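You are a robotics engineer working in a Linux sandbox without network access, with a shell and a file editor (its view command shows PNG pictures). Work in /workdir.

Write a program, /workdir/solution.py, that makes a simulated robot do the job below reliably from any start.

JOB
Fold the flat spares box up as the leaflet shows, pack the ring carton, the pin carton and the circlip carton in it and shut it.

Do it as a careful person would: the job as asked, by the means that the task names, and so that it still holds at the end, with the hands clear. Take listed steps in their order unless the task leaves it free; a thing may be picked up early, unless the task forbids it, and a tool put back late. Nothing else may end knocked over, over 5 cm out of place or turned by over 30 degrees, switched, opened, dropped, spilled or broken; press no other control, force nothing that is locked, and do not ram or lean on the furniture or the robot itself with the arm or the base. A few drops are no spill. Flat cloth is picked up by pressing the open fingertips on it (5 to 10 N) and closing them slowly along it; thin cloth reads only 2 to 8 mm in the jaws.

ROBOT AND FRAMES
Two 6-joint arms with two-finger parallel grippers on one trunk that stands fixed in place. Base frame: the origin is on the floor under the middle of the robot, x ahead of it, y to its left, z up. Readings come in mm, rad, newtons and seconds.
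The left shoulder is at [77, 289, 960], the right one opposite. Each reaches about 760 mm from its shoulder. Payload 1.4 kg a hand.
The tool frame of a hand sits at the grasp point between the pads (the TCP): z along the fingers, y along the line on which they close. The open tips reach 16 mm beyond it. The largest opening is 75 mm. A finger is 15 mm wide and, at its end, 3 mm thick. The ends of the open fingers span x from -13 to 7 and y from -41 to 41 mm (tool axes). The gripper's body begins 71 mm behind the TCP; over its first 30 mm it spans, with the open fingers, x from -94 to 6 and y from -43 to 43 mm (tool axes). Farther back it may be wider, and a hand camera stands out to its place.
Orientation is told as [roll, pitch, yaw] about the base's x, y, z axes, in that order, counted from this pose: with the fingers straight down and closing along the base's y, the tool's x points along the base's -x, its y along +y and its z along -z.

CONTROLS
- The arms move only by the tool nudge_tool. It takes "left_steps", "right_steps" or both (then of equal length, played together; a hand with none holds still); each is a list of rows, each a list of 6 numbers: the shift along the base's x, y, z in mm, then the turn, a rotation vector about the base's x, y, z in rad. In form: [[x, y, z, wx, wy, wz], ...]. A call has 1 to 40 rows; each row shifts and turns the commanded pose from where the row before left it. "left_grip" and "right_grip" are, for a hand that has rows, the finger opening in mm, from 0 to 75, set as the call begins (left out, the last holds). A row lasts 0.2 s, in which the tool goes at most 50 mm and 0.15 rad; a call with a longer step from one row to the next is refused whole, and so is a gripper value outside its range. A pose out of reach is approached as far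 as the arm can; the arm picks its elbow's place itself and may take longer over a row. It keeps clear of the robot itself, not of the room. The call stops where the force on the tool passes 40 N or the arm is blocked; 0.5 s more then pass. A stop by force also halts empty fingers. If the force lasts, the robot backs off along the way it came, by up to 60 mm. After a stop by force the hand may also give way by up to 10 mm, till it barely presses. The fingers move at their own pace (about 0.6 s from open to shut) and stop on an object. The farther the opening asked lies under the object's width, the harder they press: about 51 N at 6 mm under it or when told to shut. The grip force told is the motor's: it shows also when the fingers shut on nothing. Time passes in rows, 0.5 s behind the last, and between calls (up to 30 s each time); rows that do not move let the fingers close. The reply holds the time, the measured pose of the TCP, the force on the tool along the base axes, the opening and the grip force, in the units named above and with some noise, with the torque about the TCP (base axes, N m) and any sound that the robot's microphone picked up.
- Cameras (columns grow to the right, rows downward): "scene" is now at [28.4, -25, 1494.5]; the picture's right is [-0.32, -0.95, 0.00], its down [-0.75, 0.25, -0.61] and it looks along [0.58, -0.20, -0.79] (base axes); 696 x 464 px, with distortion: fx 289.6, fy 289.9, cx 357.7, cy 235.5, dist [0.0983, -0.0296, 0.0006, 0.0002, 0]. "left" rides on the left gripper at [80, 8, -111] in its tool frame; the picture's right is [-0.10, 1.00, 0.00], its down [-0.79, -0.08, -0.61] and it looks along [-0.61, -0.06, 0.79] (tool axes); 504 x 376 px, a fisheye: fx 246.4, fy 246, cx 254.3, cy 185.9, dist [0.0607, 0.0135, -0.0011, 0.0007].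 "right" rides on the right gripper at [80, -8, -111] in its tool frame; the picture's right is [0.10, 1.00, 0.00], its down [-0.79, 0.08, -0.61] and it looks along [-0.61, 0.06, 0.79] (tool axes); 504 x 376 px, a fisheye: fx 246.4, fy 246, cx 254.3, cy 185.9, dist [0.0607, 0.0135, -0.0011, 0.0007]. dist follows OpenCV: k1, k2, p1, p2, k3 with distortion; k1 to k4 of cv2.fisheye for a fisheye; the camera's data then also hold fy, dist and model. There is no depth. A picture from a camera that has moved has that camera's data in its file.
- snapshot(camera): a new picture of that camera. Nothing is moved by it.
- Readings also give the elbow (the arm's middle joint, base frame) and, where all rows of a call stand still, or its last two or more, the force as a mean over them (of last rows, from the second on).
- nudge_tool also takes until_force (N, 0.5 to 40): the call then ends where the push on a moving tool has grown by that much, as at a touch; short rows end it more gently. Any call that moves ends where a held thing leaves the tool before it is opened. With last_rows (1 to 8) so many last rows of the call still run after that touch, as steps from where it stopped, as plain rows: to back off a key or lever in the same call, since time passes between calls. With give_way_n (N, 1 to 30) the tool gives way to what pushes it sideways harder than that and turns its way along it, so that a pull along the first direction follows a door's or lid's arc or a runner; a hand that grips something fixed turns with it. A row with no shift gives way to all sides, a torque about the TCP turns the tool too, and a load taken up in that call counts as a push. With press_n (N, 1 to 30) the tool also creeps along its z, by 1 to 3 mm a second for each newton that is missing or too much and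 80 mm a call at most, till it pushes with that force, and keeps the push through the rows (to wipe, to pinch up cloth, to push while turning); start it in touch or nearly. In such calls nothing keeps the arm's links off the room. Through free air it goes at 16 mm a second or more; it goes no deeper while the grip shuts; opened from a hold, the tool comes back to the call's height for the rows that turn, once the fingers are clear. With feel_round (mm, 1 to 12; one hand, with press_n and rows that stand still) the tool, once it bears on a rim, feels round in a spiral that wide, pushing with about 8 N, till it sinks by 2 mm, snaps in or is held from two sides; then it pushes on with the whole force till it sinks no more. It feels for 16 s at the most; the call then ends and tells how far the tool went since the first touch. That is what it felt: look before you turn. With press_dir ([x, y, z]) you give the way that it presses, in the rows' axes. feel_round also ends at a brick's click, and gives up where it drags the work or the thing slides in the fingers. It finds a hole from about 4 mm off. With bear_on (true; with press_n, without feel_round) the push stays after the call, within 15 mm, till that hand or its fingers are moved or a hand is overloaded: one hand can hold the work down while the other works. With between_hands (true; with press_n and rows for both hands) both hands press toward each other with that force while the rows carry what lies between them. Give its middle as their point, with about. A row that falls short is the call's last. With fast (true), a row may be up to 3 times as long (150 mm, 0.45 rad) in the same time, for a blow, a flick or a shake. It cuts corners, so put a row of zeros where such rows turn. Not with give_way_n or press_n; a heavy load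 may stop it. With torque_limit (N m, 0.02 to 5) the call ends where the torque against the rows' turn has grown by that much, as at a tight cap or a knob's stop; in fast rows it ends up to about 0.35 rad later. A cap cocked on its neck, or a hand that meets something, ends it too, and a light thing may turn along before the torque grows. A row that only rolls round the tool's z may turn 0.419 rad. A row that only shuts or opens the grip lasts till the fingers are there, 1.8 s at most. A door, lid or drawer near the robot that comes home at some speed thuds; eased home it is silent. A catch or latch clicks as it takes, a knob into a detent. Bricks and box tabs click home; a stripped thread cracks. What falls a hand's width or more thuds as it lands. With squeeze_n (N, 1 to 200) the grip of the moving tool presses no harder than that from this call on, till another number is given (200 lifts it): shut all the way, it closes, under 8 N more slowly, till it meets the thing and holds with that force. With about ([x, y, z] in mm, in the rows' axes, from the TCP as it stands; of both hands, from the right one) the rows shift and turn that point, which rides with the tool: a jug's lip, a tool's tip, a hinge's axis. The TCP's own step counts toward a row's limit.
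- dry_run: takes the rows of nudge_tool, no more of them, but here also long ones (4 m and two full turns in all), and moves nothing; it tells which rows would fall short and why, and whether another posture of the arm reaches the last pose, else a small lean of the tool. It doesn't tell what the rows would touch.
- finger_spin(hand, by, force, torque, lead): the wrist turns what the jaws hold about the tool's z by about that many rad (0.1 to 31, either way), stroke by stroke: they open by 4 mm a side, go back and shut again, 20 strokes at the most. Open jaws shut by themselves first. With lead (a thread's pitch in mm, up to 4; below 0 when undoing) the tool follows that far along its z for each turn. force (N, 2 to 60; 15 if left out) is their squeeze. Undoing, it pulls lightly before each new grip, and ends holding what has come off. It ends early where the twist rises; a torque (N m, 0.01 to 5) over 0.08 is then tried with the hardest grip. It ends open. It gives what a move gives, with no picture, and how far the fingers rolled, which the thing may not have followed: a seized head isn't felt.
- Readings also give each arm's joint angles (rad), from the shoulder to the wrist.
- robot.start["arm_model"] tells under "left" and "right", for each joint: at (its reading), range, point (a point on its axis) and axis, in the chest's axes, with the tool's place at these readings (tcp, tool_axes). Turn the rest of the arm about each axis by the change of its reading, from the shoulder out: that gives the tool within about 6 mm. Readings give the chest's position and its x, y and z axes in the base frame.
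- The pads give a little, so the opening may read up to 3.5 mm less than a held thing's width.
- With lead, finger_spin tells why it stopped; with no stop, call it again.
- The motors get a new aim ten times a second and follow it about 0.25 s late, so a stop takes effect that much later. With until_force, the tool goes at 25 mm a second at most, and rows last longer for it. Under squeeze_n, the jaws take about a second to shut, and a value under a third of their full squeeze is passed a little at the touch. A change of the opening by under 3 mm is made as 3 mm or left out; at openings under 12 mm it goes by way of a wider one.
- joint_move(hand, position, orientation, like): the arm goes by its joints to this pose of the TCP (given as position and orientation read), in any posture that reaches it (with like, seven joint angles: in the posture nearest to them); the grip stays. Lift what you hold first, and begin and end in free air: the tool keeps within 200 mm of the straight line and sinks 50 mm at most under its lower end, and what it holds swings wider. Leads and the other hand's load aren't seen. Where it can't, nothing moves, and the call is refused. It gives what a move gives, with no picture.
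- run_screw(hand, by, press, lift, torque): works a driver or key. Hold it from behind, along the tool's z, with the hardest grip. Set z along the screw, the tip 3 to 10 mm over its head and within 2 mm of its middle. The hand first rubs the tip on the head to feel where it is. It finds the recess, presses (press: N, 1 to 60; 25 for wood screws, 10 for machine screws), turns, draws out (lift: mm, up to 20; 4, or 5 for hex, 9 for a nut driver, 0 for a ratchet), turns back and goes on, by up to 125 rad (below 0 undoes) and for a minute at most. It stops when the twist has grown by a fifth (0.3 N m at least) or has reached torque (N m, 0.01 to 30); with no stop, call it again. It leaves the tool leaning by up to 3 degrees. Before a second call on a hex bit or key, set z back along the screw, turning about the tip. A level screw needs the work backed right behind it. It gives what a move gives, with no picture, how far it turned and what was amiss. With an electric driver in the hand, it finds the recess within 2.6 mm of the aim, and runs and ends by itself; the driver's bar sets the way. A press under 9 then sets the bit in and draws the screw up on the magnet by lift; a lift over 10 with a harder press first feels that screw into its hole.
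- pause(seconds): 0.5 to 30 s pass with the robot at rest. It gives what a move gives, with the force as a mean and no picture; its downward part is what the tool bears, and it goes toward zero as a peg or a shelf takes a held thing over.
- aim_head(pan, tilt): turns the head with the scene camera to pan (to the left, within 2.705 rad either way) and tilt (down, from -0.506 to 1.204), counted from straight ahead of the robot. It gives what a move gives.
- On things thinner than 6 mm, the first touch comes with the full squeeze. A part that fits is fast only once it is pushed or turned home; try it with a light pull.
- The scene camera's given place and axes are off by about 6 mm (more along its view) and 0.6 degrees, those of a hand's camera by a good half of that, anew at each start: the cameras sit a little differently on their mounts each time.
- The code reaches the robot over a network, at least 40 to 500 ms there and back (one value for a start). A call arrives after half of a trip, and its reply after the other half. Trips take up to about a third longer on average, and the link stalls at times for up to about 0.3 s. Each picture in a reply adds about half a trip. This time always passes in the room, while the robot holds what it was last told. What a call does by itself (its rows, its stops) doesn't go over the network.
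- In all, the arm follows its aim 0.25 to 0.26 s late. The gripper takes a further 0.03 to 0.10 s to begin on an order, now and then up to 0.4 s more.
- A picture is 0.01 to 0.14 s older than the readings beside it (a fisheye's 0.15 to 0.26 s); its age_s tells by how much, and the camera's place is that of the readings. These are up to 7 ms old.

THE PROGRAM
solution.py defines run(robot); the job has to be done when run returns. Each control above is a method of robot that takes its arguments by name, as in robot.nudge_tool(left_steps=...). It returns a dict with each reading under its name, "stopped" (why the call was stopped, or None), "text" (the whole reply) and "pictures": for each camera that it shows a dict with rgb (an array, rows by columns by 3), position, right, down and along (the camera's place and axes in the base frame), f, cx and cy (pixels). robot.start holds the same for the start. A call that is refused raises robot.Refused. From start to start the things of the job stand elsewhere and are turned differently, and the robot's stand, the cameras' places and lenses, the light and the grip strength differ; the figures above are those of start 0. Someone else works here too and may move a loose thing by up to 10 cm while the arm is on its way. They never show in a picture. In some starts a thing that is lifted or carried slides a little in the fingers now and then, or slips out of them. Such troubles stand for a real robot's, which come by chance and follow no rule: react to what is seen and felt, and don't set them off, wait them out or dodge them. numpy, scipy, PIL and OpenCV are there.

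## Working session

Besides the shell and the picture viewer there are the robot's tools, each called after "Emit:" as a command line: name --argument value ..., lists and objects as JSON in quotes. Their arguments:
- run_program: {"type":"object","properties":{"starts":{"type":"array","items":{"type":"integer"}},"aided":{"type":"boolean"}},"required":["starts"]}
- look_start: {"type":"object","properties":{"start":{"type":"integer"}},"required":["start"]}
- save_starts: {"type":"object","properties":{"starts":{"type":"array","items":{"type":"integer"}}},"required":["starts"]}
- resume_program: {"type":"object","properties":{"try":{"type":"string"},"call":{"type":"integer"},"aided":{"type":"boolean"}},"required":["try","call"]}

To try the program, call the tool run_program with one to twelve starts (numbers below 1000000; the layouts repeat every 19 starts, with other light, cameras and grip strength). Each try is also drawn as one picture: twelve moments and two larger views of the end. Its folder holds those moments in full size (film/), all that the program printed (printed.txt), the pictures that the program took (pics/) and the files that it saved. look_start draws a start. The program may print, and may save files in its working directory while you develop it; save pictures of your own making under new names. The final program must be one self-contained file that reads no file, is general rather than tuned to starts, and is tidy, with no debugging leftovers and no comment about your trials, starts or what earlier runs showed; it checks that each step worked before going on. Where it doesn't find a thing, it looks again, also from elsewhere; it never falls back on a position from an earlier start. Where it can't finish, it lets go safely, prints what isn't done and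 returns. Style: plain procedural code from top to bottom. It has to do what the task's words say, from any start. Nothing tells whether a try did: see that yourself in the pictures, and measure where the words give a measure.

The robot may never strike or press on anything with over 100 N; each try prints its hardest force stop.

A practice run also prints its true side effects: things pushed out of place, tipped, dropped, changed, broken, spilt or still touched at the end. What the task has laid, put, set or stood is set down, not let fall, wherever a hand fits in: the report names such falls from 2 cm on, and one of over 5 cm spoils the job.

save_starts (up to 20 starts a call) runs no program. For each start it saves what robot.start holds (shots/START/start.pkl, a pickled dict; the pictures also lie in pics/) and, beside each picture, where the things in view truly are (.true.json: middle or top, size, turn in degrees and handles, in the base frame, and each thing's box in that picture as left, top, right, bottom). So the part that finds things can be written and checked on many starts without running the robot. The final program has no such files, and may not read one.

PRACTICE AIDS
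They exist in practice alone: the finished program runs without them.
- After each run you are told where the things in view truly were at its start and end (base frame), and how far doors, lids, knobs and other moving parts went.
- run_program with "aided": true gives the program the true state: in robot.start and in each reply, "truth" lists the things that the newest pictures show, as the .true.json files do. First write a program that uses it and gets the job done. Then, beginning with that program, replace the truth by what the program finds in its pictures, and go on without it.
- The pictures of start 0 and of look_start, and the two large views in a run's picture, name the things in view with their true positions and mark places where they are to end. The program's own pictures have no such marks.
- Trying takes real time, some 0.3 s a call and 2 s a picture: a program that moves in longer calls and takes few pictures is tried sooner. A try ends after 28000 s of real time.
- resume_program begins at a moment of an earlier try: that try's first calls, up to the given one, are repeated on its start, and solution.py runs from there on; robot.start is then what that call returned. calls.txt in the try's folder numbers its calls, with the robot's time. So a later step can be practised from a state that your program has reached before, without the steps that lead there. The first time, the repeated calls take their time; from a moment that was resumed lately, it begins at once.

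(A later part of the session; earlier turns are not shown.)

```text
truly, at the start (base frame, mm): flat spares box middle [372.0, 136.0, 741.0], turned 2.0 degrees; ring carton middle [448.0, -132.0, 749.0], turned 167.0 degrees; flat spares box inside top [372.0, 137.0, 743.0], turned 2.0 degrees; pin carton middle [535.0, -189.0, 750.0], turned -83.0 degrees; circlip carton middle [525.0, -75.0, 749.0], turned -74.0 degrees; flat spares box left side middle [251.0, 132.0, 741.0], turned to 0.0 degrees (shut 90.0, open 0.0); flat spares box left front ear middle [255.0, 34.0, 741.0], turned to -0.0 degrees (shut 90.0, open 0.0); flat spares box front wall middle [375.0, 40.0, 741.0], turned to -0.0 degrees (shut 90.0, open 0.0); flat spares box wall top middle [376.0, 13.0, 741.0], turned to -0.0 degrees (shut 90.0, open 0.0); flat spares box inner wall middle [377.0, -14.0, 741.0], turned to -0.0 degrees (shut 90.0, open 0.0); flat spares box left back ear middle [248.0, 227.0, 741.0], turned to 0.0 degrees (shut 90.0, open 0.0); flat spares box back wall middle [369.0, 231.0, 741.0], turned to -0.0 degrees (shut 90.0, open 0.0); flat spares box right side middle [492.0, 140.0, 741.0], turned to 0.0 degrees (shut 90.0, open 0.0); flat spares box right front ear middle [496.0, 42.0, 741.0], turned to -0.0 degrees (shut 90.0, open 0.0); flat spares box right back ear middle [489.0, 235.0, 741.0], turned to 0.0 degrees (shut 90.0, open 0.0); flat spares box left lid wing middle [255.0, 321.0, 741.0], turned to 0.0 degrees (shut 90.0, open 0.0)
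truly, at the end (base frame, mm): flat spares box inside top [419.0, 59.0, 743.0], turned 3.0 degrees; flat spares box left back ear middle [346.0, 122.0, 766.0], turned to 89.5 degrees (shut 90.0, open 0.0); flat spares box back wall middle [415.0, 130.0, 766.0], turned to 87.5 degrees (shut 90.0, open 0.0); flat spares box lid middle [419.0, 64.0, 787.0], turned to 94.9 degrees (shut 90.0, open 0.0); flat spares box left lid wing middle [326.0, 57.0, 768.0], turned to 88.1 degrees (shut 90.0, open 0.0); flat spares box left side middle [322.0, 52.0, 766.0], turned to 89.6 degrees (shut 90.0, open 0.0)
truly, parts that move: flat spares box left side turns from 90 (shut) to 0 (open) degrees: 0 at the start, 0 to 125.4 on the way, 89.6 at the end; flat spares box left front ear turns from 90 (shut) to 0 (open) degrees: -0 at the start, -0 to 144.9 on the way, 89.6 at the end; flat spares box front wall turns from 90 (shut) to 0 (open) degrees: -0 at the start, -0 to 103.2 on the way, 89.4 at the end; flat spares box wall top turns from 90 (shut) to 0 (open) degrees: -0 at the start, -0 to 97.3 on the way, 89.3 at the end; flat spares box inner wall turns from 90 (shut) to 0 (open) degrees: -0 at the start, -0 to 109.3 on the way, 89.8 at the end; flat spares box left back ear turns from 90 (shut) to 0 (open) degrees: 0 at the start, 0 to 152.5 on the way, 89.5 at the end; flat spares box back wall turns from 90 (shut) to 0 (open) degrees: -0 at the start, -0.3 to 90.5 on the way, 87.5 at the end; flat spares box right side turns from 90 (shut) to 0 (open) degrees: 0 at the start, 0 to 131 on the way, 89.6 at the end

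start 5: the program ran to its end; ended at 1265 s after 589 calls; force stops 0; side effects: kit box front is still touched; kit box inner is still touched; picture: runs/076_start5/film.png
truly, at the start (base frame, mm): flat spares box middle [367.0, 73.0, 741.0], turned 40.0 degrees; ring carton middle [548.0, -103.0, 749.0], turned 148.0 degrees; flat spares box inside top [366.0, 74.0, 743.0], turned 40.0 degrees; pin carton middle [608.0, 44.0, 750.0], turned 177.0 degrees; circlip carton middle [419.0, -175.0, 749.0], turned 180.0 degrees; flat spares box left front ear middle [338.0, -79.0, 741.0], turned to -0.0 degrees (shut 90.0, open 0.0); flat spares box back wall middle [306.0, 146.0, 741.0], turned to -0.0 degrees (shut 90.0, open 0.0); flat spares box left side middle [275.0, -5.0, 741.0], turned to 0.0 degrees (shut 90.0, open 0.0); flat spares box left back ear middle [214.0, 68.0, 741.0], turned to 0.0 degrees (shut 90.0, open 0.0); flat spares box lid middle [247.0, 215.0, 741.0], turned to 0.0 degrees (shut 90.0, open 0.0); flat spares box front wall middle [429.0, 0.0, 741.0], turned to -0.0 degrees (shut 90.0, open 0.0); flat spares box wall top middle [447.0, -21.0, 741.0], turned to -0.0 degrees (shut 90.0, open 0.0); flat spares box right back ear middle [398.0, 223.0, 741.0], turned to 0.0 degrees (shut 90.0, open 0.0); flat spares box inner wall middle [464.0, -42.0, 741.0], turned to 0.0 degrees (shut 90.0, open 0.0); flat spares box left lid wing middle [161.0, 147.0, 741.0], turned to 0.0 degrees (shut 90.0, open 0.0); flat spares box right side middle [460.0, 151.0, 741.0], turned to 0.0 degrees (shut 90.0, open 0.0)
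truly, at the end (base frame, mm): flat spares box middle [309.0, -333.0, 999.0], turned -21.0 degrees; ring carton middle [548.0, -103.0, 749.0], turned 148.0 degrees; flat spares box inside top [310.0, -332.0, 1000.0], turned -21.0 degrees; pin carton middle [608.0, 43.0, 750.0], turned 178.0 degrees; circlip carton middle [419.0, -175.0, 749.0], turned 180.0 degrees; flat spares box inner wall middle [298.0, -380.0, 1045.0], turned to 107.8 degrees (shut 90.0, open 0.0); flat spares box front wall middle [289.0, -399.0, 1034.0], turned to 85.9 degrees (shut 90.0, open 0.0); flat spares box wall top middle [294.0, -396.0, 1060.0], turned to 28.7 degrees (shut 90.0, open 0.0); flat spares box left front ear middle [227.0, -370.0, 1043.0], turned to 89.2 degrees (shut 90.0, open 0.0); flat spares box left side middle [223.0, -296.0, 1035.0], turned to 87.7 degrees (shut 90.0, open 0.0); flat spares box right side middle [404.0, -365.0, 1010.0], turned to 87.7 degrees (shut 90.0, open 0.0); flat spares box left back ear middle [272.0, -237.0, 1020.0], turned to 77.5 degrees (shut 90.0, open 0.0); flat spares box right back ear middle [404.0, -287.0, 1003.0], turned to 77.2 degrees (shut 90.0, open 0.0); flat spares box back wall middle [341.0, -244.0, 983.0], turned to -1.1 degrees (shut 90.0, open 0.0); flat spares box lid middle [371.0, -161.0, 967.0], turned to -0.1 degrees (shut 90.0, open 0.0); leaflet middle [444.0, 397.0, 873.0], turned -34.0 degrees
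truly, parts that move: flat spares box left front ear turns from 90 (shut) to 0 (open) degrees: -0 at the start, -0 to 124.2 on the way, 89.2 at the end; flat spares box back wall turns from 90 (shut) to 0 (open) degrees: -0 at the start, -1.1 to 6.5 on the way, -1.1 at the end; flat spares box left side turns from 90 (shut) to 0 (open) degrees: 0 at the start, 0 to 129.1 on the way, 87.7 at the end; flat spares box left back ear turns from 90 (shut) to 0 (open) degrees: 0 at the start, 0 to 134.6 on the way, 77.5 at the end; flat spares box lid turns from 90 (shut) to 0 (open) degrees: 0 at the start, -0.1 to 1.2 on the way, -0.1 at the end; flat spares box front wall turns from 90 (shut) to 0 (open) degrees: -0 at the start, -0.2 to 95.8 on the way, 85.9 at the end; flat spares box wall top turns from 90 (shut) to 0 (open) degrees: -0 at the start, -0.5 to 49.8 on the way, 28.7 at the end; flat spares box right back ear turns from 90 (shut) to 0 (open) degrees: 0 at the start, -1.1 to 133 on the way, 77.2 at the end

start 7: the program ran to its end; ended at 222 s after 107 calls; force stops 0; side effects: kit box is still touched; picture: runs/076_start7/film.png
truly, at the start (base frame, mm): flat spares box middle [509.0, 208.0, 741.0], turned 13.0 degrees; ring carton middle [574.0, -42.0, 749.0], turned 146.0 degrees; flat spares box inside top [509.0, 209.0, 743.0], turned 13.0 degrees; pin carton middle [499.0, -83.0, 750.0], turned 90.0 degrees; circlip carton middle [517.0, -164.0, 749.0], turned 143.0 degrees; flat spares box left side middle [392.0, 181.0, 741.0], turned to 0.0 degrees (shut 90.0, open 0.0); flat spares box left front ear middle [414.0, 86.0, 741.0], turned to -0.0 degrees (shut 90.0, open 0.0); flat spares box left back ear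 middle [371.0, 274.0, 741.0], turned to 0.0 degrees (shut 90.0, open 0.0); flat spares box front wall middle [531.0, 114.0, 741.0], turned to -0.0 degrees (shut 90.0, open 0.0); flat spares box back wall middle [488.0, 301.0, 741.0], turned to -0.0 degrees (shut 90.0, open 0.0); flat spares box wall top middle [537.0, 88.0, 741.0], turned to -0.0 degrees (shut 90.0, open 0.0); flat spares box left lid wing middle [360.0, 368.0, 741.0], turned to 0.0 degrees (shut 90.0, open 0.0); flat spares box inner wall middle [543.0, 62.0, 741.0], turned to 0.0 degrees (shut 90.0, open 0.0); flat spares box lid middle [468.0, 389.0, 741.0], turned to 0.0 degrees (shut 90.0, open 0.0); flat spares box right side middle [627.0, 235.0, 741.0], turned to 0.0 degrees (shut 90.0, open 0.0); flat spares box right front ear middle [649.0, 140.0, 741.0], turned to -0.0 degrees (shut 90.0, open 0.0)
truly, at the end (base frame, mm): flat spares box middle [510.0, 207.0, 741.0], turned 13.0 degrees; ring carton middle [574.0, -42.0, 749.0], turned 146.0 degrees; flat spares box inside top [509.0, 209.0, 743.0], turned 13.0 degrees; pin carton middle [499.0, -83.0, 750.0], turned 90.0 degrees; circlip carton middle [517.0, -164.0, 749.0], turned 143.0 degrees; flat spares box left side middle [392.0, 180.0, 742.0], turned to 0.0 degrees (shut 90.0, open 0.0); flat spares box front wall middle [531.0, 114.0, 741.0], turned to 0.0 degrees (shut 90.0, open 0.0); flat spares box left front ear middle [414.0, 85.0, 742.0], turned to 0.0 degrees (shut 90.0, open 0.0); flat spares box back wall middle [488.0, 301.0, 741.0], turned to 0.0 degrees (shut 90.0, open 0.0); flat spares box wall top middle [538.0, 88.0, 742.0], turned to -0.0 degrees (shut 90.0, open 0.0); flat spares box right side middle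 [627.0, 235.0, 742.0], turned to 0.0 degrees (shut 90.0, open 0.0); flat spares box inner wall middle [544.0, 61.0, 742.0], turned to -0.0 degrees (shut 90.0, open 0.0); flat spares box right front ear middle [649.0, 140.0, 742.0], turned to -0.0 degrees (shut 90.0, open 0.0); flat spares box left back ear middle [371.0, 273.0, 742.0], turned to 0.0 degrees (shut 90.0, open 0.0); flat spares box right back ear middle [606.0, 327.0, 742.0], turned to 0.0 degrees (shut 90.0, open 0.0); flat spares box lid middle [468.0, 389.0, 742.0], turned to 0.0 degrees (shut 90.0, open 0.0)
truly, parts that move: flat spares box left side turns from 90 (shut) to 0 (open) degrees: 0 at the start, 0 to 13.2 on the way, 0 at the end; flat spares box left front ear turns from 90 (shut) to 0 (open) degrees: -0 at the start, -0 to -0 on the way, 0 at the end; flat spares box left back ear turns from 90 (shut) to 0 (open) degrees: 0 at the start, 0 to 0 on the way, 0 at the end; flat spares box front wall turns from 90 (shut) to 0 (open) degrees: -0 at the start, -0 to -0 on the way, 0 at the end; flat spares box back wall turns from 90 (shut) to 0 (open) degrees: -0 at the start, -0 to -0 on the way, 0 at the end; flat spares box wall top turns from 90 (shut) to 0 (open) degrees: -0 at the start, -0 to -0 on the way, -0 at the end; flat spares box left lid wing turns from 90 (shut) to 0 (open) degrees: 0 at the start, 0 to 0 on the way, 0 at the end; flat spares box inner wall turns from 90 (shut) to 0 (open) degrees: 0 at the start, 0 to 0 on the way, -0 at the end

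start 9: the program ran to its end; ended at 11 s after 7 calls; force stops 0; side effects: none; picture: runs/076_start9/film.png
truly, at the start (base frame, mm): flat spares box middle [494.0, 115.0, 741.0], turned 0.0 degrees; ring carton middle [457.0, -171.0, 749.0], turned -111.0 degrees; flat spares box inside top [494.0, 117.0, 743.0], turned 0.0 degrees; pin carton middle [669.0, -77.0, 750.0], turned 164.0 degrees; circlip carton middle [362.0, -132.0, 749.0], turned -41.0 degrees; flat spares box left side middle [374.0, 114.0, 741.0], turned to 0.0 degrees (shut 90.0, open 0.0); flat spares box left back ear middle [373.0, 210.0, 741.0], turned to 0.0 degrees (shut 90.0, open 0.0); flat spares box left front ear middle [374.0, 17.0, 741.0], turned to -0.0 degrees (shut 90.0, open 0.0); flat spares box left lid wing middle [383.0, 304.0, 741.0], turned to 0.0 degrees (shut 90.0, open 0.0); flat spares box inner wall middle [495.0, -35.0, 741.0], turned to 0.0 degrees (shut 90.0, open 0.0); flat spares box back wall middle [494.0, 211.0, 741.0], turned to -0.0 degrees (shut 90.0, open 0.0); flat spares box wall top middle [495.0, -8.0, 741.0], turned to -0.0 degrees (shut 90.0, open 0.0); flat spares box front wall middle [495.0, 19.0, 741.0], turned to -0.0 degrees (shut 90.0, open 0.0); flat spares box lid middle [493.0, 301.0, 741.0], turned to 0.0 degrees (shut 90.0, open 0.0); flat spares box right side middle [615.0, 116.0, 741.0], turned to 0.0 degrees (shut 90.0, open 0.0); flat spares box right back ear middle [614.0, 211.0, 741.0], turned to 0.0 degrees (shut 90.0, open 0.0)
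truly, at the end (base frame, mm): flat spares box middle [494.0, 115.0, 741.0], turned 0.0 degrees; ring carton middle [457.0, -171.0, 749.0], turned -111.0 degrees; flat spares box inside top [494.0, 117.0, 743.0], turned 0.0 degrees; pin carton middle [669.0, -77.0, 750.0], turned 164.0 degrees; circlip carton middle [362.0, -132.0, 749.0], turned -41.0 degrees; flat spares box left lid wing middle [383.0, 304.0, 741.0], turned to 0.0 degrees (shut 90.0, open 0.0); flat spares box left back ear middle [373.0, 210.0, 741.0], turned to 0.0 degrees (shut 90.0, open 0.0); flat spares box lid flap middle [493.0, 387.0, 741.0], turned to 0.0 degrees (shut 90.0, open 0.0); flat spares box lid middle [493.0, 301.0, 741.0], turned to 0.0 degrees (shut 90.0, open 0.0); flat spares box back wall middle [494.0, 211.0, 741.0], turned to -0.0 degrees (shut 90.0, open 0.0); flat spares box left side middle [374.0, 114.0, 741.0], turned to 0.0 degrees (shut 90.0, open 0.0); flat spares box right lid wing middle [604.0, 305.0, 741.0], turned to 0.0 degrees (shut 90.0, open 0.0)
truly, parts that move: flat spares box left side turns from 90 (shut) to 0 (open) degrees: 0 at the start, 0 to 0 on the way, 0 at the end; flat spares box left back ear turns from 90 (shut) to 0 (open) degrees: 0 at the start, 0 to 0 on the way, 0 at the end; flat spares box left front ear turns from 90 (shut) to 0 (open) degrees: -0 at the start, -0 to -0 on the way, -0 at the end; flat spares box left lid wing turns from 90 (shut) to 0 (open) degrees: 0 at the start, 0 to 0 on the way, 0 at the end; flat spares box inner wall turns from 90 (shut) to 0 (open) degrees: 0 at the start, 0 to 0 on the way, 0 at the end; flat spares box back wall turns from 90 (shut) to 0 (open) degrees: -0 at the start, -0 to -0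 on the way, -0 at the end; flat spares box wall top turns from 90 (shut) to 0 (open) degrees: -0 at the start, -0 to -0 on the way, -0 at the end; flat spares box front wall turns from 90 (shut) to 0 (open) degrees: -0 at the start, -0 to -0 on the way, -0 at the end

start 10: the program ran to its end; ended at 330 s after 176 calls; force stops 0; side effects: kit box is still touched; picture: runs/076_start10/film.png
truly, at the start (base frame, mm): flat spares box middle [331.0, 113.0, 741.0], turned 15.0 degrees; ring carton middle [319.0, -183.0, 749.0], turned 128.0 degrees; flat spares box inside top [331.0, 114.0, 743.0], turned 15.0 degrees; pin carton middle [199.0, -94.0, 750.0], turned -164.0 degrees; circlip carton middle [416.0, -123.0, 749.0], turned 89.0 degrees; flat spares box front wall middle [355.0, 20.0, 741.0], turned to -0.0 degrees (shut 90.0, open 0.0); flat spares box back wall middle [307.0, 205.0, 741.0], turned to -0.0 degrees (shut 90.0, open 0.0); flat spares box left side middle [214.0, 82.0, 741.0], turned to 0.0 degrees (shut 90.0, open 0.0); flat spares box wall top middle [362.0, -7.0, 741.0], turned to -0.0 degrees (shut 90.0, open 0.0); flat spares box right side middle [448.0, 143.0, 741.0], turned to 0.0 degrees (shut 90.0, open 0.0); flat spares box left front ear middle [239.0, -12.0, 741.0], turned to -0.0 degrees (shut 90.0, open 0.0); flat spares box left back ear middle [191.0, 175.0, 741.0], turned to 0.0 degrees (shut 90.0, open 0.0); flat spares box inner wall middle [369.0, -33.0, 741.0], turned to -0.0 degrees (shut 90.0, open 0.0); flat spares box right front ear middle [472.0, 49.0, 741.0], turned to -0.0 degrees (shut 90.0, open 0.0); flat spares box right back ear middle [424.0, 235.0, 741.0], turned to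 0.0 degrees (shut 90.0, open 0.0); flat spares box lid middle [284.0, 293.0, 741.0], turned to -0.0 degrees (shut 90.0, open 0.0)
truly, at the end (base frame, mm): flat spares box middle [385.0, 96.0, 741.0], turned 6.0 degrees; ring carton middle [319.0, -183.0, 749.0], turned 128.0 degrees; flat spares box inside top [384.0, 97.0, 743.0], turned 6.0 degrees; pin carton middle [199.0, -94.0, 750.0], turned -164.0 degrees; circlip carton middle [416.0, -123.0, 749.0], turned 89.0 degrees; flat spares box right side middle [487.0, 106.0, 765.0], turned to 75.4 degrees (shut 90.0, open 0.0); flat spares box front wall middle [394.0, 0.0, 742.0], turned to 0.3 degrees (shut 90.0, open 0.0); flat spares box left side middle [264.0, 83.0, 742.0], turned to 0.0 degrees (shut 90.0, open 0.0); flat spares box left back ear middle [255.0, 178.0, 742.0], turned to 0.0 degrees (shut 90.0, open 0.0); flat spares box right front ear middle [497.0, 9.0, 765.0], turned to -0.0 degrees (shut 90.0, open 0.0); flat spares box wall top middle [397.0, -27.0, 742.0], turned to -0.0 degrees (shut 90.0, open 0.0); flat spares box back wall middle [375.0, 191.0, 741.0], turned to 0.0 degrees (shut 90.0, open 0.0); flat spares box inner wall middle [400.0, -54.0, 742.0], turned to -0.0 degrees (shut 90.0, open 0.0); flat spares box right back ear middle [477.0, 201.0, 765.0], turned to -0.0 degrees (shut 90.0, open 0.0); flat spares box left front ear middle [275.0, -14.0, 742.0], turned to 0.3 degrees (shut 90.0, open 0.0); flat spares box left lid wing middle [255.0, 272.0, 742.0], turned to 0.0 degrees (shut 90.0, open 0.0)
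truly, parts that move: flat spares box front wall turns from 90 (shut) to 0 (open) degrees: -0 at the start, -0 to 0.3 on the way, 0.3 at the end; flat spares box back wall turns from 90 (shut) to 0 (open) degrees: -0 at the start, -0.6 to -0 on the way, 0 at the end; flat spares box left side turns from 90 (shut) to 0 (open) degrees: 0 at the start, 0 to 12.5 on the way, 0 at the end; flat spares box wall top turns from 90 (shut) to 0 (open) degrees: -0 at the start, -0 to -0 on the way, -0 at the end; flat spares box right side turns from 90 (shut) to 0 (open) degrees: 0 at the start, 0 to 131.9 on the way, 75.4 at the end; flat spares box left front ear turns from 90 (shut) to 0 (open) degrees: -0 at the start, -0 to 0.3 on the way, 0.3 at the end; flat spares box left back ear turns from 90 (shut) to 0 (open) degrees: 0 at the start, 0 to 0 on the way, 0 at the end; flat spares box inner wall turns from 90 (shut) to 0 (open) degrees: -0 at the start, -0 to -0 on the way, -0 at the end

start 12: the program ran to its end; ended at 859 s after 442 calls; force stops 0; side effects: kit box is still touched; picture: runs/076_start12/film.png
truly, at the start (base frame, mm): flat spares box middle [449.0, 51.0, 741.0], turned -15.0 degrees; ring carton middle [368.0, -212.0, 749.0], turned -168.0 degrees; flat spares box inside top [449.0, 53.0, 743.0], turned -15.0 degrees; pin carton middle [533.0, -213.0, 750.0], turned 163.0 degrees; circlip carton middle [604.0, -146.0, 749.0], turned 81.0 degrees; flat spares box left side middle [333.0, 83.0, 741.0], turned to 0.0 degrees (shut 90.0, open 0.0); flat spares box left back ear middle [358.0, 175.0, 741.0], turned to 0.0 degrees (shut 90.0, open 0.0); flat spares box left front ear middle [307.0, -11.0, 741.0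], turned to -0.0 degrees (shut 90.0, open 0.0); flat spares box back wall middle [474.0, 143.0, 741.0], turned to -0.0 degrees (shut 90.0, open 0.0); flat spares box inner wall middle [409.0, -94.0, 741.0], turned to 0.0 degrees (shut 90.0, open 0.0); flat spares box front wall middle [423.0, -41.0, 741.0], turned to -0.0 degrees (shut 90.0, open 0.0); flat spares box left lid wing middle [393.0, 263.0, 741.0], turned to 0.0 degrees (shut 90.0, open 0.0); flat spares box wall top middle [416.0, -68.0, 741.0], turned to -0.0 degrees (shut 90.0, open 0.0); flat spares box lid middle [499.0, 231.0, 741.0], turned to 0.0 degrees (shut 90.0, open 0.0); flat spares box right side middle [565.0, 19.0, 741.0], turned to 0.0 degrees (shut 90.0, open 0.0); flat spares box right back ear middle [590.0, 111.0, 741.0], turned to 0.0 degrees (shut 90.0, open 0.0)
truly, at the end (base frame, mm): flat spares box middle [408.0, 84.0, 741.0], turned 5.0 degrees; ring carton middle [368.0, -212.0, 749.0], turned -168.0 degrees; flat spares box inside top [408.0, 86.0, 743.0], turned 5.0 degrees; pin carton middle [533.0, -213.0, 750.0], turned 163.0 degrees; circlip carton middle [604.0, -146.0, 749.0], turned 81.0 degrees; flat spares box left back ear middle [327.0, 149.0, 770.0], turned to 82.9 degrees (shut 90.0, open 0.0); flat spares box left side middle [307.0, 75.0, 765.0], turned to 78.5 degrees (shut 90.0, open 0.0); flat spares box inner wall middle [421.0, -64.0, 756.0], turned to 0.4 degrees (shut 90.0, open 0.0); flat spares box back wall middle [399.0, 180.0, 741.0], turned to 0.0 degrees (shut 90.0, open 0.0); flat spares box wall top middle [419.0, -37.0, 751.0], turned to 0.2 degrees (shut 90.0, open 0.0); flat spares box front wall middle [417.0, -11.0, 746.0], turned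 to 10.1 degrees (shut 90.0, open 0.0); flat spares box left front ear middle [341.0, 2.0, 771.0], turned to 75.0 degrees (shut 90.0, open 0.0); flat spares box right back ear middle [477.0, 163.0, 771.0], turned to 81.0 degrees (shut 90.0, open 0.0); flat spares box right front ear middle [489.0, 16.0, 772.0], turned to 76.6 degrees (shut 90.0, open 0.0); flat spares box right side middle [510.0, 94.0, 765.0], turned to 76.2 degrees (shut 90.0, open 0.0); flat spares box lid middle [391.0, 270.0, 742.0], turned to -0.0 degrees (shut 90.0, open 0.0)
truly, parts that move: flat spares box left side turns from 90 (shut) to 0 (open) degrees: 0 at the start, 0 to 134.6 on the way, 78.5 at the end; flat spares box left back ear turns from 90 (shut) to 0 (open) degrees: 0 at the start, -0.8 to 141.4 on the way, 82.9 at the end; flat spares box left front ear turns from 90 (shut) to 0 (open) degrees: -0 at the start, -0.8 to 128.8 on the way, 75 at the end; flat spares box back wall turns from 90 (shut) to 0 (open) degrees: -0 at the start, -0 to -0 on the way, 0 at the end; flat spares box inner wall turns from 90 (shut) to 0 (open) degrees: 0 at the start, -0.4 to 10.3 on the way, 0.4 at the end; flat spares box front wall turns from 90 (shut) to 0 (open) degrees: -0 at the start, -0 to 28.9 on the way, 10.1 at the end; flat spares box left lid wing turns from 90 (shut) to 0 (open) degrees: 0 at the start, 0 to 0 on the way, 0 at the end; flat spares box wall top turns from 90 (shut) to 0 (open) degrees: -0 at the start, -0.5 to 11.5 on the way, 0.2 at the end

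start 13: the program ran to its end; ended at 305 s after 126 calls; force stops 0; side effects: kit box is still touched; picture: runs/076_start13/film.png
truly, at the start (base frame, mm): flat spares box middle [459.0, 157.0, 741.0], turned 20.0 degrees; ring carton middle [509.0, -105.0, 749.0], turned 111.0 degrees; flat spares box inside top [458.0, 159.0, 743.0], turned 20.0 degrees; pin carton middle [408.0, -192.0, 750.0], turned -41.0 degrees; circlip carton middle [630.0, -114.0, 749.0], turned -91.0 degrees; flat spares box left side middle [345.0, 117.0, 741.0], turned to 0.0 degrees (shut 90.0, open 0.0); flat spares box left back ear middle [313.0, 207.0, 741.0], turned to 0.0 degrees (shut 90.0, open 0.0); flat spares box left front ear middle [378.0, 25.0, 741.0], turned to -0.0 degrees (shut 90.0, open 0.0); flat spares box left lid wing middle [292.0, 299.0, 741.0], turned to 0.0 degrees (shut 90.0, open 0.0); flat spares box inner wall middle [509.0, 16.0, 741.0], turned to -0.0 degrees (shut 90.0, open 0.0); flat spares box wall top middle [500.0, 41.0, 741.0], turned to -0.0 degrees (shut 90.0, open 0.0); flat spares box back wall middle [427.0, 247.0, 741.0], turned to -0.0 degrees (shut 90.0, open 0.0); flat spares box front wall middle [491.0, 67.0, 741.0], turned to -0.0 degrees (shut 90.0, open 0.0); flat spares box lid middle [396.0, 333.0, 741.0], turned to -0.0 degrees (shut 90.0, open 0.0); flat spares box right side middle [573.0, 198.0, 741.0], turned to 0.0 degrees (shut 90.0, open 0.0); flat spares box lid flap middle [368.0, 414.0, 741.0], turned to 0.0 degrees (shut 90.0, open 0.0)
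truly, at the end (base frame, mm): flat spares box middle [459.0, 156.0, 741.0], turned 20.0 degrees; ring carton middle [509.0, -105.0, 749.0], turned 111.0 degrees; flat spares box inside top [458.0, 158.0, 743.0], turned 20.0 degrees; pin carton middle [408.0, -192.0, 750.0], turned -41.0 degrees; circlip carton middle [630.0, -114.0, 749.0], turned -91.0 degrees; flat spares box right side middle [572.0, 197.0, 742.0], turned to 0.0 degrees (shut 90.0, open 0.0); flat spares box right back ear middle [540.0, 286.0, 742.0], turned to 0.0 degrees (shut 90.0, open 0.0); flat spares box left back ear middle [313.0, 205.0, 742.0], turned to 0.0 degrees (shut 90.0, open 0.0); flat spares box left side middle [345.0, 115.0, 742.0], turned to 0.0 degrees (shut 90.0, open 0.0); flat spares box back wall middle [426.0, 246.0, 741.0], turned to 0.0 degrees (shut 90.0, open 0.0); flat spares box left lid wing middle [291.0, 297.0, 742.0], turned to 0.0 degrees (shut 90.0, open 0.0); flat spares box right front ear middle [605.0, 105.0, 742.0], turned to -0.0 degrees (shut 90.0, open 0.0); flat spares box right lid wing middle [498.0, 371.0, 742.0], turned to 0.0 degrees (shut 90.0, open 0.0); flat spares box front wall middle [491.0, 66.0, 742.0], turned to -0.0 degrees (shut 90.0, open 0.0); flat spares box lid middle [396.0, 331.0, 742.0], turned to -0.0 degrees (shut 90.0, open 0.0); flat spares box left front ear middle [378.0, 24.0, 742.0], turned to 0.0 degrees (shut 90.0, open 0.0)
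truly, parts that move: flat spares box left side turns from 90 (shut) to 0 (open) degrees: 0 at the start, 0 to 9.5 on the way, 0 at the end; flat spares box left back ear turns from 90 (shut) to 0 (open) degrees: 0 at the start, 0 to 0 on the way, 0 at the end; flat spares box left front ear turns from 90 (shut) to 0 (open) degrees: -0 at the start, -0 to -0 on the way, 0 at the end; flat spares box left lid wing turns from 90 (shut) to 0 (open) degrees: 0 at the start, 0 to 0 on the way, 0 at the end; flat spares box inner wall turns from 90 (shut) to 0 (open) degrees: -0 at the start, -0 to -0 on the way, -0 at the end; flat spares box wall top turns from 90 (shut) to 0 (open) degrees: -0 at the start, -0 to -0 on the way, -0 at the end; flat spares box back wall turns from 90 (shut) to 0 (open) degrees: -0 at the start, -0 to -0 on the way, 0 at the end; flat spares box front wall turns from 90 (shut) to 0 (open) degrees: -0 at the start, -0 to -0 on the way, -0 at the end

start 14: the program ran to its end; ended at 455 s after 219 calls; force stops 0; side effects: kit box is still touched; picture: runs/076_start14/film.png
truly, at the start (base frame, mm): flat spares box middle [301.0, 43.0, 741.0], turned 7.0 degrees; ring carton middle [238.0, -277.0, 749.0], turned -94.0 degrees; flat spares box inside top [301.0, 45.0, 743.0], turned 7.0 degrees; pin carton middle [200.0, -173.0, 750.0], turned 138.0 degrees; circlip carton middle [333.0, -280.0, 749.0], turned -172.0 degrees; flat spares box left side middle [181.0, 29.0, 741.0], turned to 0.0 degrees (shut 90.0, open 0.0); flat spares box back wall middle [290.0, 138.0, 741.0], turned to -0.0 degrees (shut 90.0, open 0.0); flat spares box front wall middle [312.0, -52.0, 741.0], turned to -0.0 degrees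 (shut 90.0, open 0.0); flat spares box wall top middle [315.0, -79.0, 741.0], turned to -0.0 degrees (shut 90.0, open 0.0); flat spares box left back ear middle [170.0, 124.0, 741.0], turned to 0.0 degrees (shut 90.0, open 0.0); flat spares box left front ear middle [192.0, -68.0, 741.0], turned to -0.0 degrees (shut 90.0, open 0.0); flat spares box right side middle [421.0, 57.0, 741.0], turned to 0.0 degrees (shut 90.0, open 0.0); flat spares box inner wall middle [318.0, -106.0, 741.0], turned to -0.0 degrees (shut 90.0, open 0.0); flat spares box right back ear middle [410.0, 151.0, 741.0], turned to 0.0 degrees (shut 90.0, open 0.0); flat spares box right front ear middle [432.0, -40.0, 741.0], turned to -0.0 degrees (shut 90.0, open 0.0); flat spares box lid middle [280.0, 228.0, 741.0], turned to -0.0 degrees (shut 90.0, open 0.0)
truly, at the end (base frame, mm): flat spares box middle [384.0, 46.0, 741.0], turned 7.0 degrees; ring carton middle [238.0, -277.0, 749.0], turned -94.0 degrees; flat spares box inside top [383.0, 48.0, 743.0], turned 7.0 degrees; pin carton middle [200.0, -173.0, 750.0], turned 138.0 degrees; circlip carton middle [333.0, -280.0, 749.0], turned -172.0 degrees; flat spares box front wall middle [395.0, -49.0, 742.0], turned to 0.3 degrees (shut 90.0, open 0.0); flat spares box left side middle [264.0, 32.0, 742.0], turned to 0.0 degrees (shut 90.0, open 0.0); flat spares box right side middle [485.0, 58.0, 765.0], turned to 75.8 degrees (shut 90.0, open 0.0); flat spares box right front ear middle [497.0, -38.0, 765.0], turned to 0.0 degrees (shut 90.0, open 0.0); flat spares box wall top middle [398.0, -76.0, 742.0], turned to -0.0 degrees (shut 90.0, open 0.0); flat spares box left front ear middle [275.0, -65.0, 742.0], turned to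 0.3 degrees (shut 90.0, open 0.0); flat spares box inner wall middle [401.0, -103.0, 742.0], turned to -0.0 degrees (shut 90.0, open 0.0); flat spares box back wall middle [372.0, 141.0, 741.0], turned to 0.0 degrees (shut 90.0, open 0.0); flat spares box left back ear middle [253.0, 127.0, 742.0], turned to 0.0 degrees (shut 90.0, open 0.0); flat spares box right back ear middle [474.0, 153.0, 765.0], turned to 0.0 degrees (shut 90.0, open 0.0); leaflet middle [611.0, 130.0, 873.0], turned -87.0 degrees
truly, parts that move: flat spares box left side turns from 90 (shut) to 0 (open) degrees: 0 at the start, 0 to 13 on the way, 0 at the end; flat spares box back wall turns from 90 (shut) to 0 (open) degrees: -0 at the start, -0.5 to -0 on the way, 0 at the end; flat spares box front wall turns from 90 (shut) to 0 (open) degrees: -0 at the start, -0 to 0.3 on the way, 0.3 at the end; flat spares box wall top turns from 90 (shut) to 0 (open) degrees: -0 at the start, -0 to -0 on the way, -0 at the end; flat spares box left back ear turns from 90 (shut) to 0 (open) degrees: 0 at the start, 0 to 0 on the way, 0 at the end; flat spares box left front ear turns from 90 (shut) to 0 (open) degrees: -0 at the start, -0 to 0.3 on the way, 0.3 at the end; flat spares box right side turns from 90 (shut) to 0 (open) degrees: 0 at the start, 0 to 131.8 on the way, 75.8 at the end; flat spares box inner wall turns from 90 (shut) to 0 (open) degrees: -0 at the start, -0 to -0 on the way, -0 at the end

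start 17: the program ran to its end; ended at 231 s after 110 calls; force stops 0; side effects: kit box is still touched; picture: runs/076_start17/film.png
truly, at the start (base frame, mm): flat spares box middle [427.0, 135.0, 741.0], turned 36.0 degrees; ring carton middle [315.0, -131.0, 749.0], turned -164.0 degrees; flat spares box inside top [426.0, 136.0, 743.0], turned 36.0 degrees; pin carton middle [535.0, -163.0, 750.0], turned -39.0 degrees; circlip carton middle [515.0, -101.0, 749.0], turned -160.0 degrees; flat spares box back wall middle [371.0, 213.0, 741.0], turned to -0.0 degrees (shut 90.0, open 0.0); flat spares box left back ear middle [274.0, 142.0, 741.0], turned to 0.0 degrees (shut 90.0, open 0.0); flat spares box lid middle [319.0, 286.0, 741.0], turned to -0.0 degrees (shut 90.0, open 0.0); flat spares box left lid wing middle [227.0, 224.0, 741.0], turned to 0.0 degrees (shut 90.0, open 0.0); flat spares box left side middle [329.0, 65.0, 741.0], turned to 0.0 degrees (shut 90.0, open 0.0); flat spares box right back ear middle [469.0, 283.0, 741.0], turned to 0.0 degrees (shut 90.0, open 0.0); flat spares box right lid wing middle [406.0, 353.0, 741.0], turned to 0.0 degrees (shut 90.0, open 0.0); flat spares box right side middle [525.0, 205.0, 741.0], turned to 0.0 degrees (shut 90.0, open 0.0); flat spares box lid flap middle [268.0, 356.0, 741.0], turned to 0.0 degrees (shut 90.0, open 0.0); flat spares box front wall middle [483.0, 57.0, 741.0], turned to -0.0 degrees (shut 90.0, open 0.0); flat spares box left front ear middle [386.0, -15.0, 741.0], turned to -0.0 degrees (shut 90.0, open 0.0)
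truly, at the end (base frame, mm): flat spares box middle [427.0, 134.0, 741.0], turned 36.0 degrees; ring carton middle [315.0, -131.0, 749.0], turned -164.0 degrees; flat spares box inside top [426.0, 135.0, 743.0], turned 36.0 degrees; pin carton middle [535.0, -163.0, 750.0], turned -39.0 degrees; circlip carton middle [515.0, -101.0, 749.0], turned -160.0 degrees; flat spares box front wall middle [483.0, 56.0, 741.0], turned to 0.0 degrees (shut 90.0, open 0.0); flat spares box left side middle [329.0, 63.0, 742.0], turned to 0.0 degrees (shut 90.0, open 0.0); flat spares box left front ear middle [386.0, -16.0, 742.0], turned to 0.0 degrees (shut 90.0, open 0.0); flat spares box right side middle [524.0, 205.0, 742.0], turned to 0.0 degrees (shut 90.0, open 0.0); flat spares box wall top middle [499.0, 34.0, 742.0], turned to -0.0 degrees (shut 90.0, open 0.0); flat spares box right front ear middle [581.0, 125.0, 742.0], turned to 0.0 degrees (shut 90.0, open 0.0); flat spares box inner wall middle [514.0, 12.0, 742.0], turned to -0.0 degrees (shut 90.0, open 0.0); flat spares box back wall middle [370.0, 211.0, 741.0], turned to 0.0 degrees (shut 90.0, open 0.0); flat spares box left back ear middle [273.0, 140.0, 742.0], turned to 0.0 degrees (shut 90.0, open 0.0); flat spares box right back ear middle [468.0, 282.0, 742.0], turned to 0.0 degrees (shut 90.0, open 0.0); flat spares box lid middle [317.0, 285.0, 741.0], turned to -0.0 degrees (shut 90.0, open 0.0)
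truly, parts that move: flat spares box back wall turns from 90 (shut) to 0 (open) degrees: -0 at the start, -0 to -0 on the way, 0 at the end; flat spares box left back ear turns from 90 (shut) to 0 (open) degrees: 0 at the start, 0 to 0 on the way, 0 at the end; flat spares box lid turns from 90 (shut) to 0 (open) degrees: -0 at the start, -0 to -0 on the way, -0 at the end; flat spares box left lid wing turns from 90 (shut) to 0 (open) degrees: 0 at the start, 0 to 0 on the way, -0 at the end; flat spares box left side turns from 90 (shut) to 0 (open) degrees: 0 at the start, 0 to 12.7 on the way, 0 at the end; flat spares box right back ear turns from 90 (shut) to 0 (open) degrees: 0 at the start, 0 to 0 on the way, 0 at the end; flat spares box right lid wing turns from 90 (shut) to 0 (open) degrees: 0 at the start, 0 to 0 on the way, 0 at the end; flat spares box right side turns from 90 (shut) to 0 (open) degrees: 0 at the start, 0 to 0 on the way, 0 at the end
```

```bash
cd /workdir; ./p "" 130 '!!|--- (end|fail)|slide|File|Error'
```

```text
== 076_start1
 122 !! a side wall does not stand up 
  File "solution.py", line 2960, in run
  File "solution.py", line 2115, in raise_sides
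--- fail at call 122, clock 230
== 076_start10
  90 >> slide l at [104.8   0.   24. ] from [330. 113.  15.] to [380.  90.   7.]
 176 !! a side wall does not stand up 
  File "solution.py", line 2960, in run
  File "solution.py", line 2115, in raise_sides
--- fail at call 176, clock 329
== 076_start12
 278 >> slide l at [-105.6    0.    24. ] from [442.  56. -16.] to [410.  90.   7.]
 442 !! the front wall does not come up 
  File "solution.py", line 2960, in run
  File "solution.py", line 2157, in raise_front
--- fail at call 442, clock 858
== 076_start13
 126 !! a side wall does not stand up 
  File "solution.py", line 2960, in run
  File "solution.py", line 2115, in raise_sides
--- fail at call 126, clock 303
== 076_start14
 130 >> slide l at [101.5   0.   24. ] from [299.  43.   7.] to [380.  45.   8.]
 219 !! a side wall does not stand up 
  File "solution.py", line 2960, in run
  File "solution.py", line 2115, in raise_sides
--- fail at call 219, clock 454
== 076_start17
 110 !! a side wall does not stand up 
  File "solution.py", line 2960, in run
  File "solution.py", line 2115, in raise_sides
--- fail at call 110, clock 230
== 076_start2
 109 !! a side wall does not stand up 
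  File "solution.py", line 2960, in run
  File "solution.py", line 2115, in raise_sides
--- fail at call 109, clock 212
== 076_start3
  87 !! the hands cannot get at the box 
  95 >> slide l at [103.7 -30.   24. ] from [ 459.  249. -160.] to [ 425.  195. -368.]
 218 >> slide l at [-102.9  -30.    24. ] from [432. 191. -10.] to [470. 120.  15.]
 330 !! the inner wall was not caught  s- 88 fe- 90 s+ 88 fe+ 90 fr 89 rim 77 in 92
 380 >> slide l at [-50. -68.  24.] from [465. 123.  15.] to [425. 105.   0.]
 455 >> slide l at [-50. -68.  24.] from [423. 101.  -0.] to [440. 105.  45.]
 467 !! the hands cannot get at the box 
 473 >> slide l at [  0. -68.  24.] from [442. 105.  44.] to [470.  90.  37.]
 615 >> slide l at [-50. -68.  24.] from [473.  92.  38.] to [425.  45.   0.]
--- end at call 679, clock 1423
== 076_start4
 125 >> slide l at [-104.8  -30.    24. ] from [377. 128.   1.] to [425. 120.   8.]
 154 >> slide l at [-104.1  -30.    24. ] from [421. 117.   7.] to [410.  90.  -7.]
 217 >> slide l at [-107.7  -30.    24. ] from [406.  88.  -8.] to [410. 120.   7.]
 449 >> slide l at [-50. -68.  24.] from [402. 117.   6.] to [470. 105.  37.]
 607 !! the left hand was stopped at the box 
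 615 >> slide l at [-50. -68.  24.] from [480.  99.  37.] to [425.  45.  -0.]
 634 !! the box does not look as it should  rim 89 in 90
--- end at call 687, clock 1328
== 076_start5
 266 >> slide l at [-103.4  -30.    24. ] from [376.  73.  41.] to [410. 120.  52.]
 413 >> slide r at [-103.9  -30.    24. ] from [410. 121.  52.] to [365.  30.  15.]
 467 !! the inner wall was not caught  s- 85 fe- 88 s+ 85 fe+ 88 fr 83 rim 9 in 108
 501 !! the inner wall was not caught  s- 85 fe- 89 s+ 85 fe+ 89 fr 88 in 108
 537 !! the inner wall was not caught  s- 86 fe- 89 s+ 86 fe+ 89 fr 87 rim 21 in 109
 573 !! the inner wall was not caught  s- 87 fe- 90 s+ 87 fe+ 90 fr 90 rim 45 in 123
 589 !! the box was not found  fr 86 rim 29 in 108 TILT 12
  File "solution.py", line 2073, in try_move
  File "solution.py", line 2245, in roll_over
  File "solution.py", line 2077, in try_move
  File "solution.py", line 2994, in look_again
  File "solution.py", line 1384, in look_again
  File "solution.py", line 1372, in locate_box
--- fail at call 589, clock 1265
== 076_start7
 107 !! a side wall does not stand up 
  File "solution.py", line 2960, in run
  File "solution.py", line 2115, in raise_sides
--- fail at call 107, clock 221
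== 076_start9
   7 !! the box was not found 
  File "solution.py", line 2960, in run
  File "solution.py", line 1449, in survey
  File "solution.py", line 1372, in locate_box
--- fail at call 7, clock 11
```

```bash
cd /workdir && cat dev/lifts.py; python3 dev/lifts.py '076*' side | cut -c1-200; cat dev/trace.py
```

```text
"""lifts.py RUNGLOB [panel]: slip of the fingertip on the edge, stride by stride"""
exec(open('/workdir/dev/offline.py').read())
import re
want=sys.argv[2] if len(sys.argv)>2 else 'side'
for d in sorted(glob.glob('/workdir/runs/'+sys.argv[1])):
    if not os.path.exists(d+'/log.pkl'): continue
    lines=[l for l in open(d+'/out.txt') if '>> ' in l]
    if not any('>> lift '+want in l for l in lines): continue
    log,V=views_of(os.path.basename(d))
    for l,nx in zip(lines,lines[1:]+['99999 ']):
        m=re.match(r'\s*(\d+) >> lift (\S+): (\w) .* z \[(.*?)\].* var (\S+)',l)
        if not m or not m[2].startswith(want): continue
        a,b,hand=int(m[1]),int(nx.split()[0]),{'l':'left','r':'right'}[m[3]]
        vs=[v for v in V if a<v.call<=b and v.name==hand]
        if len(vs)<2: continue
        job=[v for v in V if v.call>vs[0].call][0].job; B=box_pose(job.x)
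        name={'side-':'left side','side+':'right side','inner':'front wall','flap':'lid'}[m[2]]
        out={'side-':-EX,'side+':EX,'inner':-EY,'flap':EY}[m[2]]; R0,L={'s':(96.5,48.1),'i':(71.5,99.1),'f':(119.6,172.4)}[m[2][0]]
        rows=[];z0=None;t0=None
        for c,nm,kw,r in log:
            if not vs[0].call<c<=min(b,vs[1].call) or nm=='snapshot': continue
            q=solve_joints(hand,*told_tool(r,hand))[0]; p,R=true_chain(job,hand,q,0.)[:2]
            pts=local(B,place((p,R),claw_points(75))); pts=pts[pts@out>(pts@out).mean()]; tip=pts[pts[:,2].argmin()]
            T={x['name'][16:]:x.get('now',0) for x in r.get('truth',[]) or []}; th=T.get(name,np.nan); n=len(kw.get(hand+'_steps',[]))
            if n==2 or (n==6 and t0 is None): z0=tip[2]
            if n==10: t0=th; rows.append('in %.0f %+.1f u%.0f'%(th,tip[2]-(z0 or 0),tip@out-R0-L))
            if n==4 and t0 is not None: rows.append('%.0f:%+.1f'%(th,tip[2]-(z0 or 0)-L*np.sin(th*DEG)) if tip@out>R0+L*np.cos(th*DEG)-14 else 'LOST')
            if r.get('stopped'): rows.append('STOP')
        print(os.path.basename(d)[:3],os.path.basename(d)[9:],a,m[2],m[3],'z[%s]'%' '.join(m[4].split()),'v'+m[5],'z0 %.1f'%(z0 or 0),' '.join(rows))
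076 1 32 side- r z[5. 46. -89.] v0.0 z0 48.7 
076 1 84 side- r z[2. 59. -80.] v1.5 z0 21.3 
076 1 102 side- l z[5. -46. -89.] v2.0 z0 20.9 
076 10 33 side+ l z[-7. -32. -95.] v0.0 z0 0.4 
076 10 47 side+ l z[-2. -59. -80.] v0.5 z0 47.0 
076 10 64 side+ l z[-7. -32. -95.] v0.5 z0 57.4 
076 10 102 side- r z[5. 46. -89.] v0.0 z0 0.2 
076 10 116 side- r z[5. 46. -89.] v0.5 z0 -2.0 
076 10 128 side- l z[3. -32. -95.] v1.0 z0 48.0 
076 10 144 side- r z[-5. 59. -80.] v1.5 z0 -1.0 
076 10 160 side- l z[9. -17. -98.] v2.0 z0 47.3 
076 12 32 side- l z[5. -46. -89.] v0.0 z0 -2.1 
076 12 46 side- l z[5. -46. -89.] v0.5 z0 -7.2 
076 12 60 side- r z[5. 46. -89.] v1.0 z0 -6.6 
076 12 79 side- r z[8. 59. -80.] v1.5 z0 -1.9 
076 12 94 side- l z[5. -46. -89.] v2.0 z0 43.9 
076 12 115 side- l z[7. -32. -95.] v2.0 z0 55.7 
076 12 150 side+ r z[-2. 59. -80.] v0.0 z0 -0.3 
076 12 167 side+ r z[-2. 59. -80.] v0.5 z0 -1.3 
076 12 181 side+ r z[0. 71. -70.] v0.5 z0 0.0 
076 13 32 side- r z[7. 32. -95.] v0.0 z0 48.7 
076 13 46 side- r z[3. 32. -95.] v0.5 z0 46.1 
076 13 62 side- r z[2. 59. -80.] v1.0 z0 46.0 
076 13 78 side- r z[5. 46. -89.] v1.5 z0 0.4 
076 13 94 side- r z[5. 46. -89.] v1.5 z0 44.1 
076 13 111 side- r z[7. 18. -98.] v2.0 z0 46.3 
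076 14 49 side+ l z[-5. -46. -89.] v0.0 z0 -0.6 
076 14 64 side+ l z[-10. -0. -99.] v0.5 z0 -0.8 
076 14 80 side+ l z[-9. -17. -98.] v1.0 z0 -1.4 
076 14 95 side+ l z[-9. -17. -98.] v1.0 z0 57.4 
076 14 144 side- r z[5. 46. -89.] v0.0 z0 -1.5 
076 14 158 side- r z[7. 32. -95.] v0.5 z0 -0.9 
076 14 170 side- l z[2. -59. -80.] v1.0 z0 -0.5 
076 14 186 side- r z[5. 46. -89.] v1.5 z0 -1.1 
076 14 203 side- l z[2. -59. -80.] v2.0 z0 -0.4 
076 17 29 side- r z[5. 46. -89.] v0.0 z0 -2.1 
076 17 44 side- r z[9. 17. -98.] v0.5 z0 46.1 
076 17 61 side- r z[5. 46. -89.] v1.0 z0 43.9 
076 17 76 side- r z[10. -0. -99.] v1.5 z0 46.7 
076 17 92 side- r z[5. 46. -89.] v2.0 z0 -1.4 
076 2 32 side- r z[7. 32. -95.] v0.0 z0 43.5 
076 2 47 side- r z[2. 59. -80.] v0.5 z0 -2.0 
076 2 60 side- r z[2. 59. -80.] v1.0 z0 -1.7 
076 2 76 side- l z[-5. -59. -80.] v1.5 z0 -0.8 
076 2 92 side- r z[10. -0. -99.] v2.0 z0 -2.0 
076 3 32 side+ r z[-5. -46. -89.] v0.0 z0 45.8 
076 3 46 side+ r z[-3. -32. -95.] v0.5 z0 46.6 
076 3 61 side+ r z[-8. -59. -80.] v0.5 z0 53.0 
076 3 107 side- l z[5. -46. -89.] v0.5 z0 41.4 
076 3 127 side- l z[9. -17. -98.] v0.5 z0 38.9 
076 3 137 side- r z[2. 59. -80.] v1.0 z0 56.3 
076 4 29 side+ l z[-5. -46. -89.] v0.0 z0 -1.2 
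076 4 45 side+ l z[-5. -46. -89.] v0.0 z0 57.9 
076 4 73 side- l z[7. -32. -95.] v0.0 z0 40.6 
076 4 92 side- l z[9. -17. -98.] v0.0 z0 59.4 
076 5 29 side- r z[7. 32. -95.] v0.0 z0 -1.2 
076 5 44 side- r z[10. -0. -99.] v0.5 z0 -1.2 
076 5 60 side- r z[10. 31. -95.] v1.0 z0 -1.0 
076 5 76 side- r z[2. 59. -80.] v1.5 z0 -0.7 
076 5 93 side- r z[5. 46. -89.] v2.0 z0 -0.1 
076 5 111 side- r z[9. 17. -98.] v2.0 z0 55.7 
076 5 147 side+ l z[-10. -0. -99.] v0.0 z0 -0.5 
076 5 164 side+ l z[-7. -32. -95.] v0.5 z0 -1.9 
076 5 177 side+ l z[-10. -0. -99.] v1.0 z0 44.6 
076 5 194 side+ l z[-10. -0. -99.] v1.0 z0 58.8 
076 7 32 side- r z[2. 59. -80.] v0.0 z0 44.9 
076 7 46 side- r z[2. 59. -80.] v0.5 z0 50.1 
076 7 58 side- r z[3. 47. -88.] v1.0 z0 37.2 
076 7 73 side- r z[8. 59. -80.] v1.5 z0 46.3 
076 7 89 side- r z[3. 32. -95.] v2.0 z0 -1.4 
"""trace.py RUN FIRST LAST HAND: the lowest points of both fingers in the box frame after each call"""
exec(open('/workdir/dev/offline.py').read())
log,V=views_of(sys.argv[1]); a,b,hand=int(sys.argv[2]),int(sys.argv[3]),sys.argv[4]
def state_at(c):
    later=[v for v in V if v.call>c]; return later[0].job if later else V[-1].job
for c,name,kw,r in log:
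    if not a<=c<=b or name=='snapshot': continue
    job=state_at(c); B=box_pose(job.x); q=solve_joints(hand,*told_tool(r,hand))[0]
    p,R=true_chain(job,hand,q,0.)[:2]; w=r[hand+'_grip_width']; s=''
    for side in (1,-1):
        pts=local(B,place((p,R),claw_points(w,[side]))); s+=' %s'%pts[pts[:,2].argmin()]
        if w<5: break
    t={SHORT[TRUE_NAMES.index(x['name'][16:])]:round(x['now']) for x in r.get('truth',[]) or [] if x['name'][16:] in TRUE_NAMES and abs(x.get('now',0))>1.5}
    t={k:v for k,v in t.items() if len(sys.argv)<6 or k in sys.argv[5].split(',')}
    print(c,len(kw.get(hand+'_steps',[])),s,'w%.0f'%w,'F',(B[1].T@r[hand+'_wrist_force']).round(),t,'z0 %.1f'%job.x[2],(r['stopped'] or '')[:20])
```

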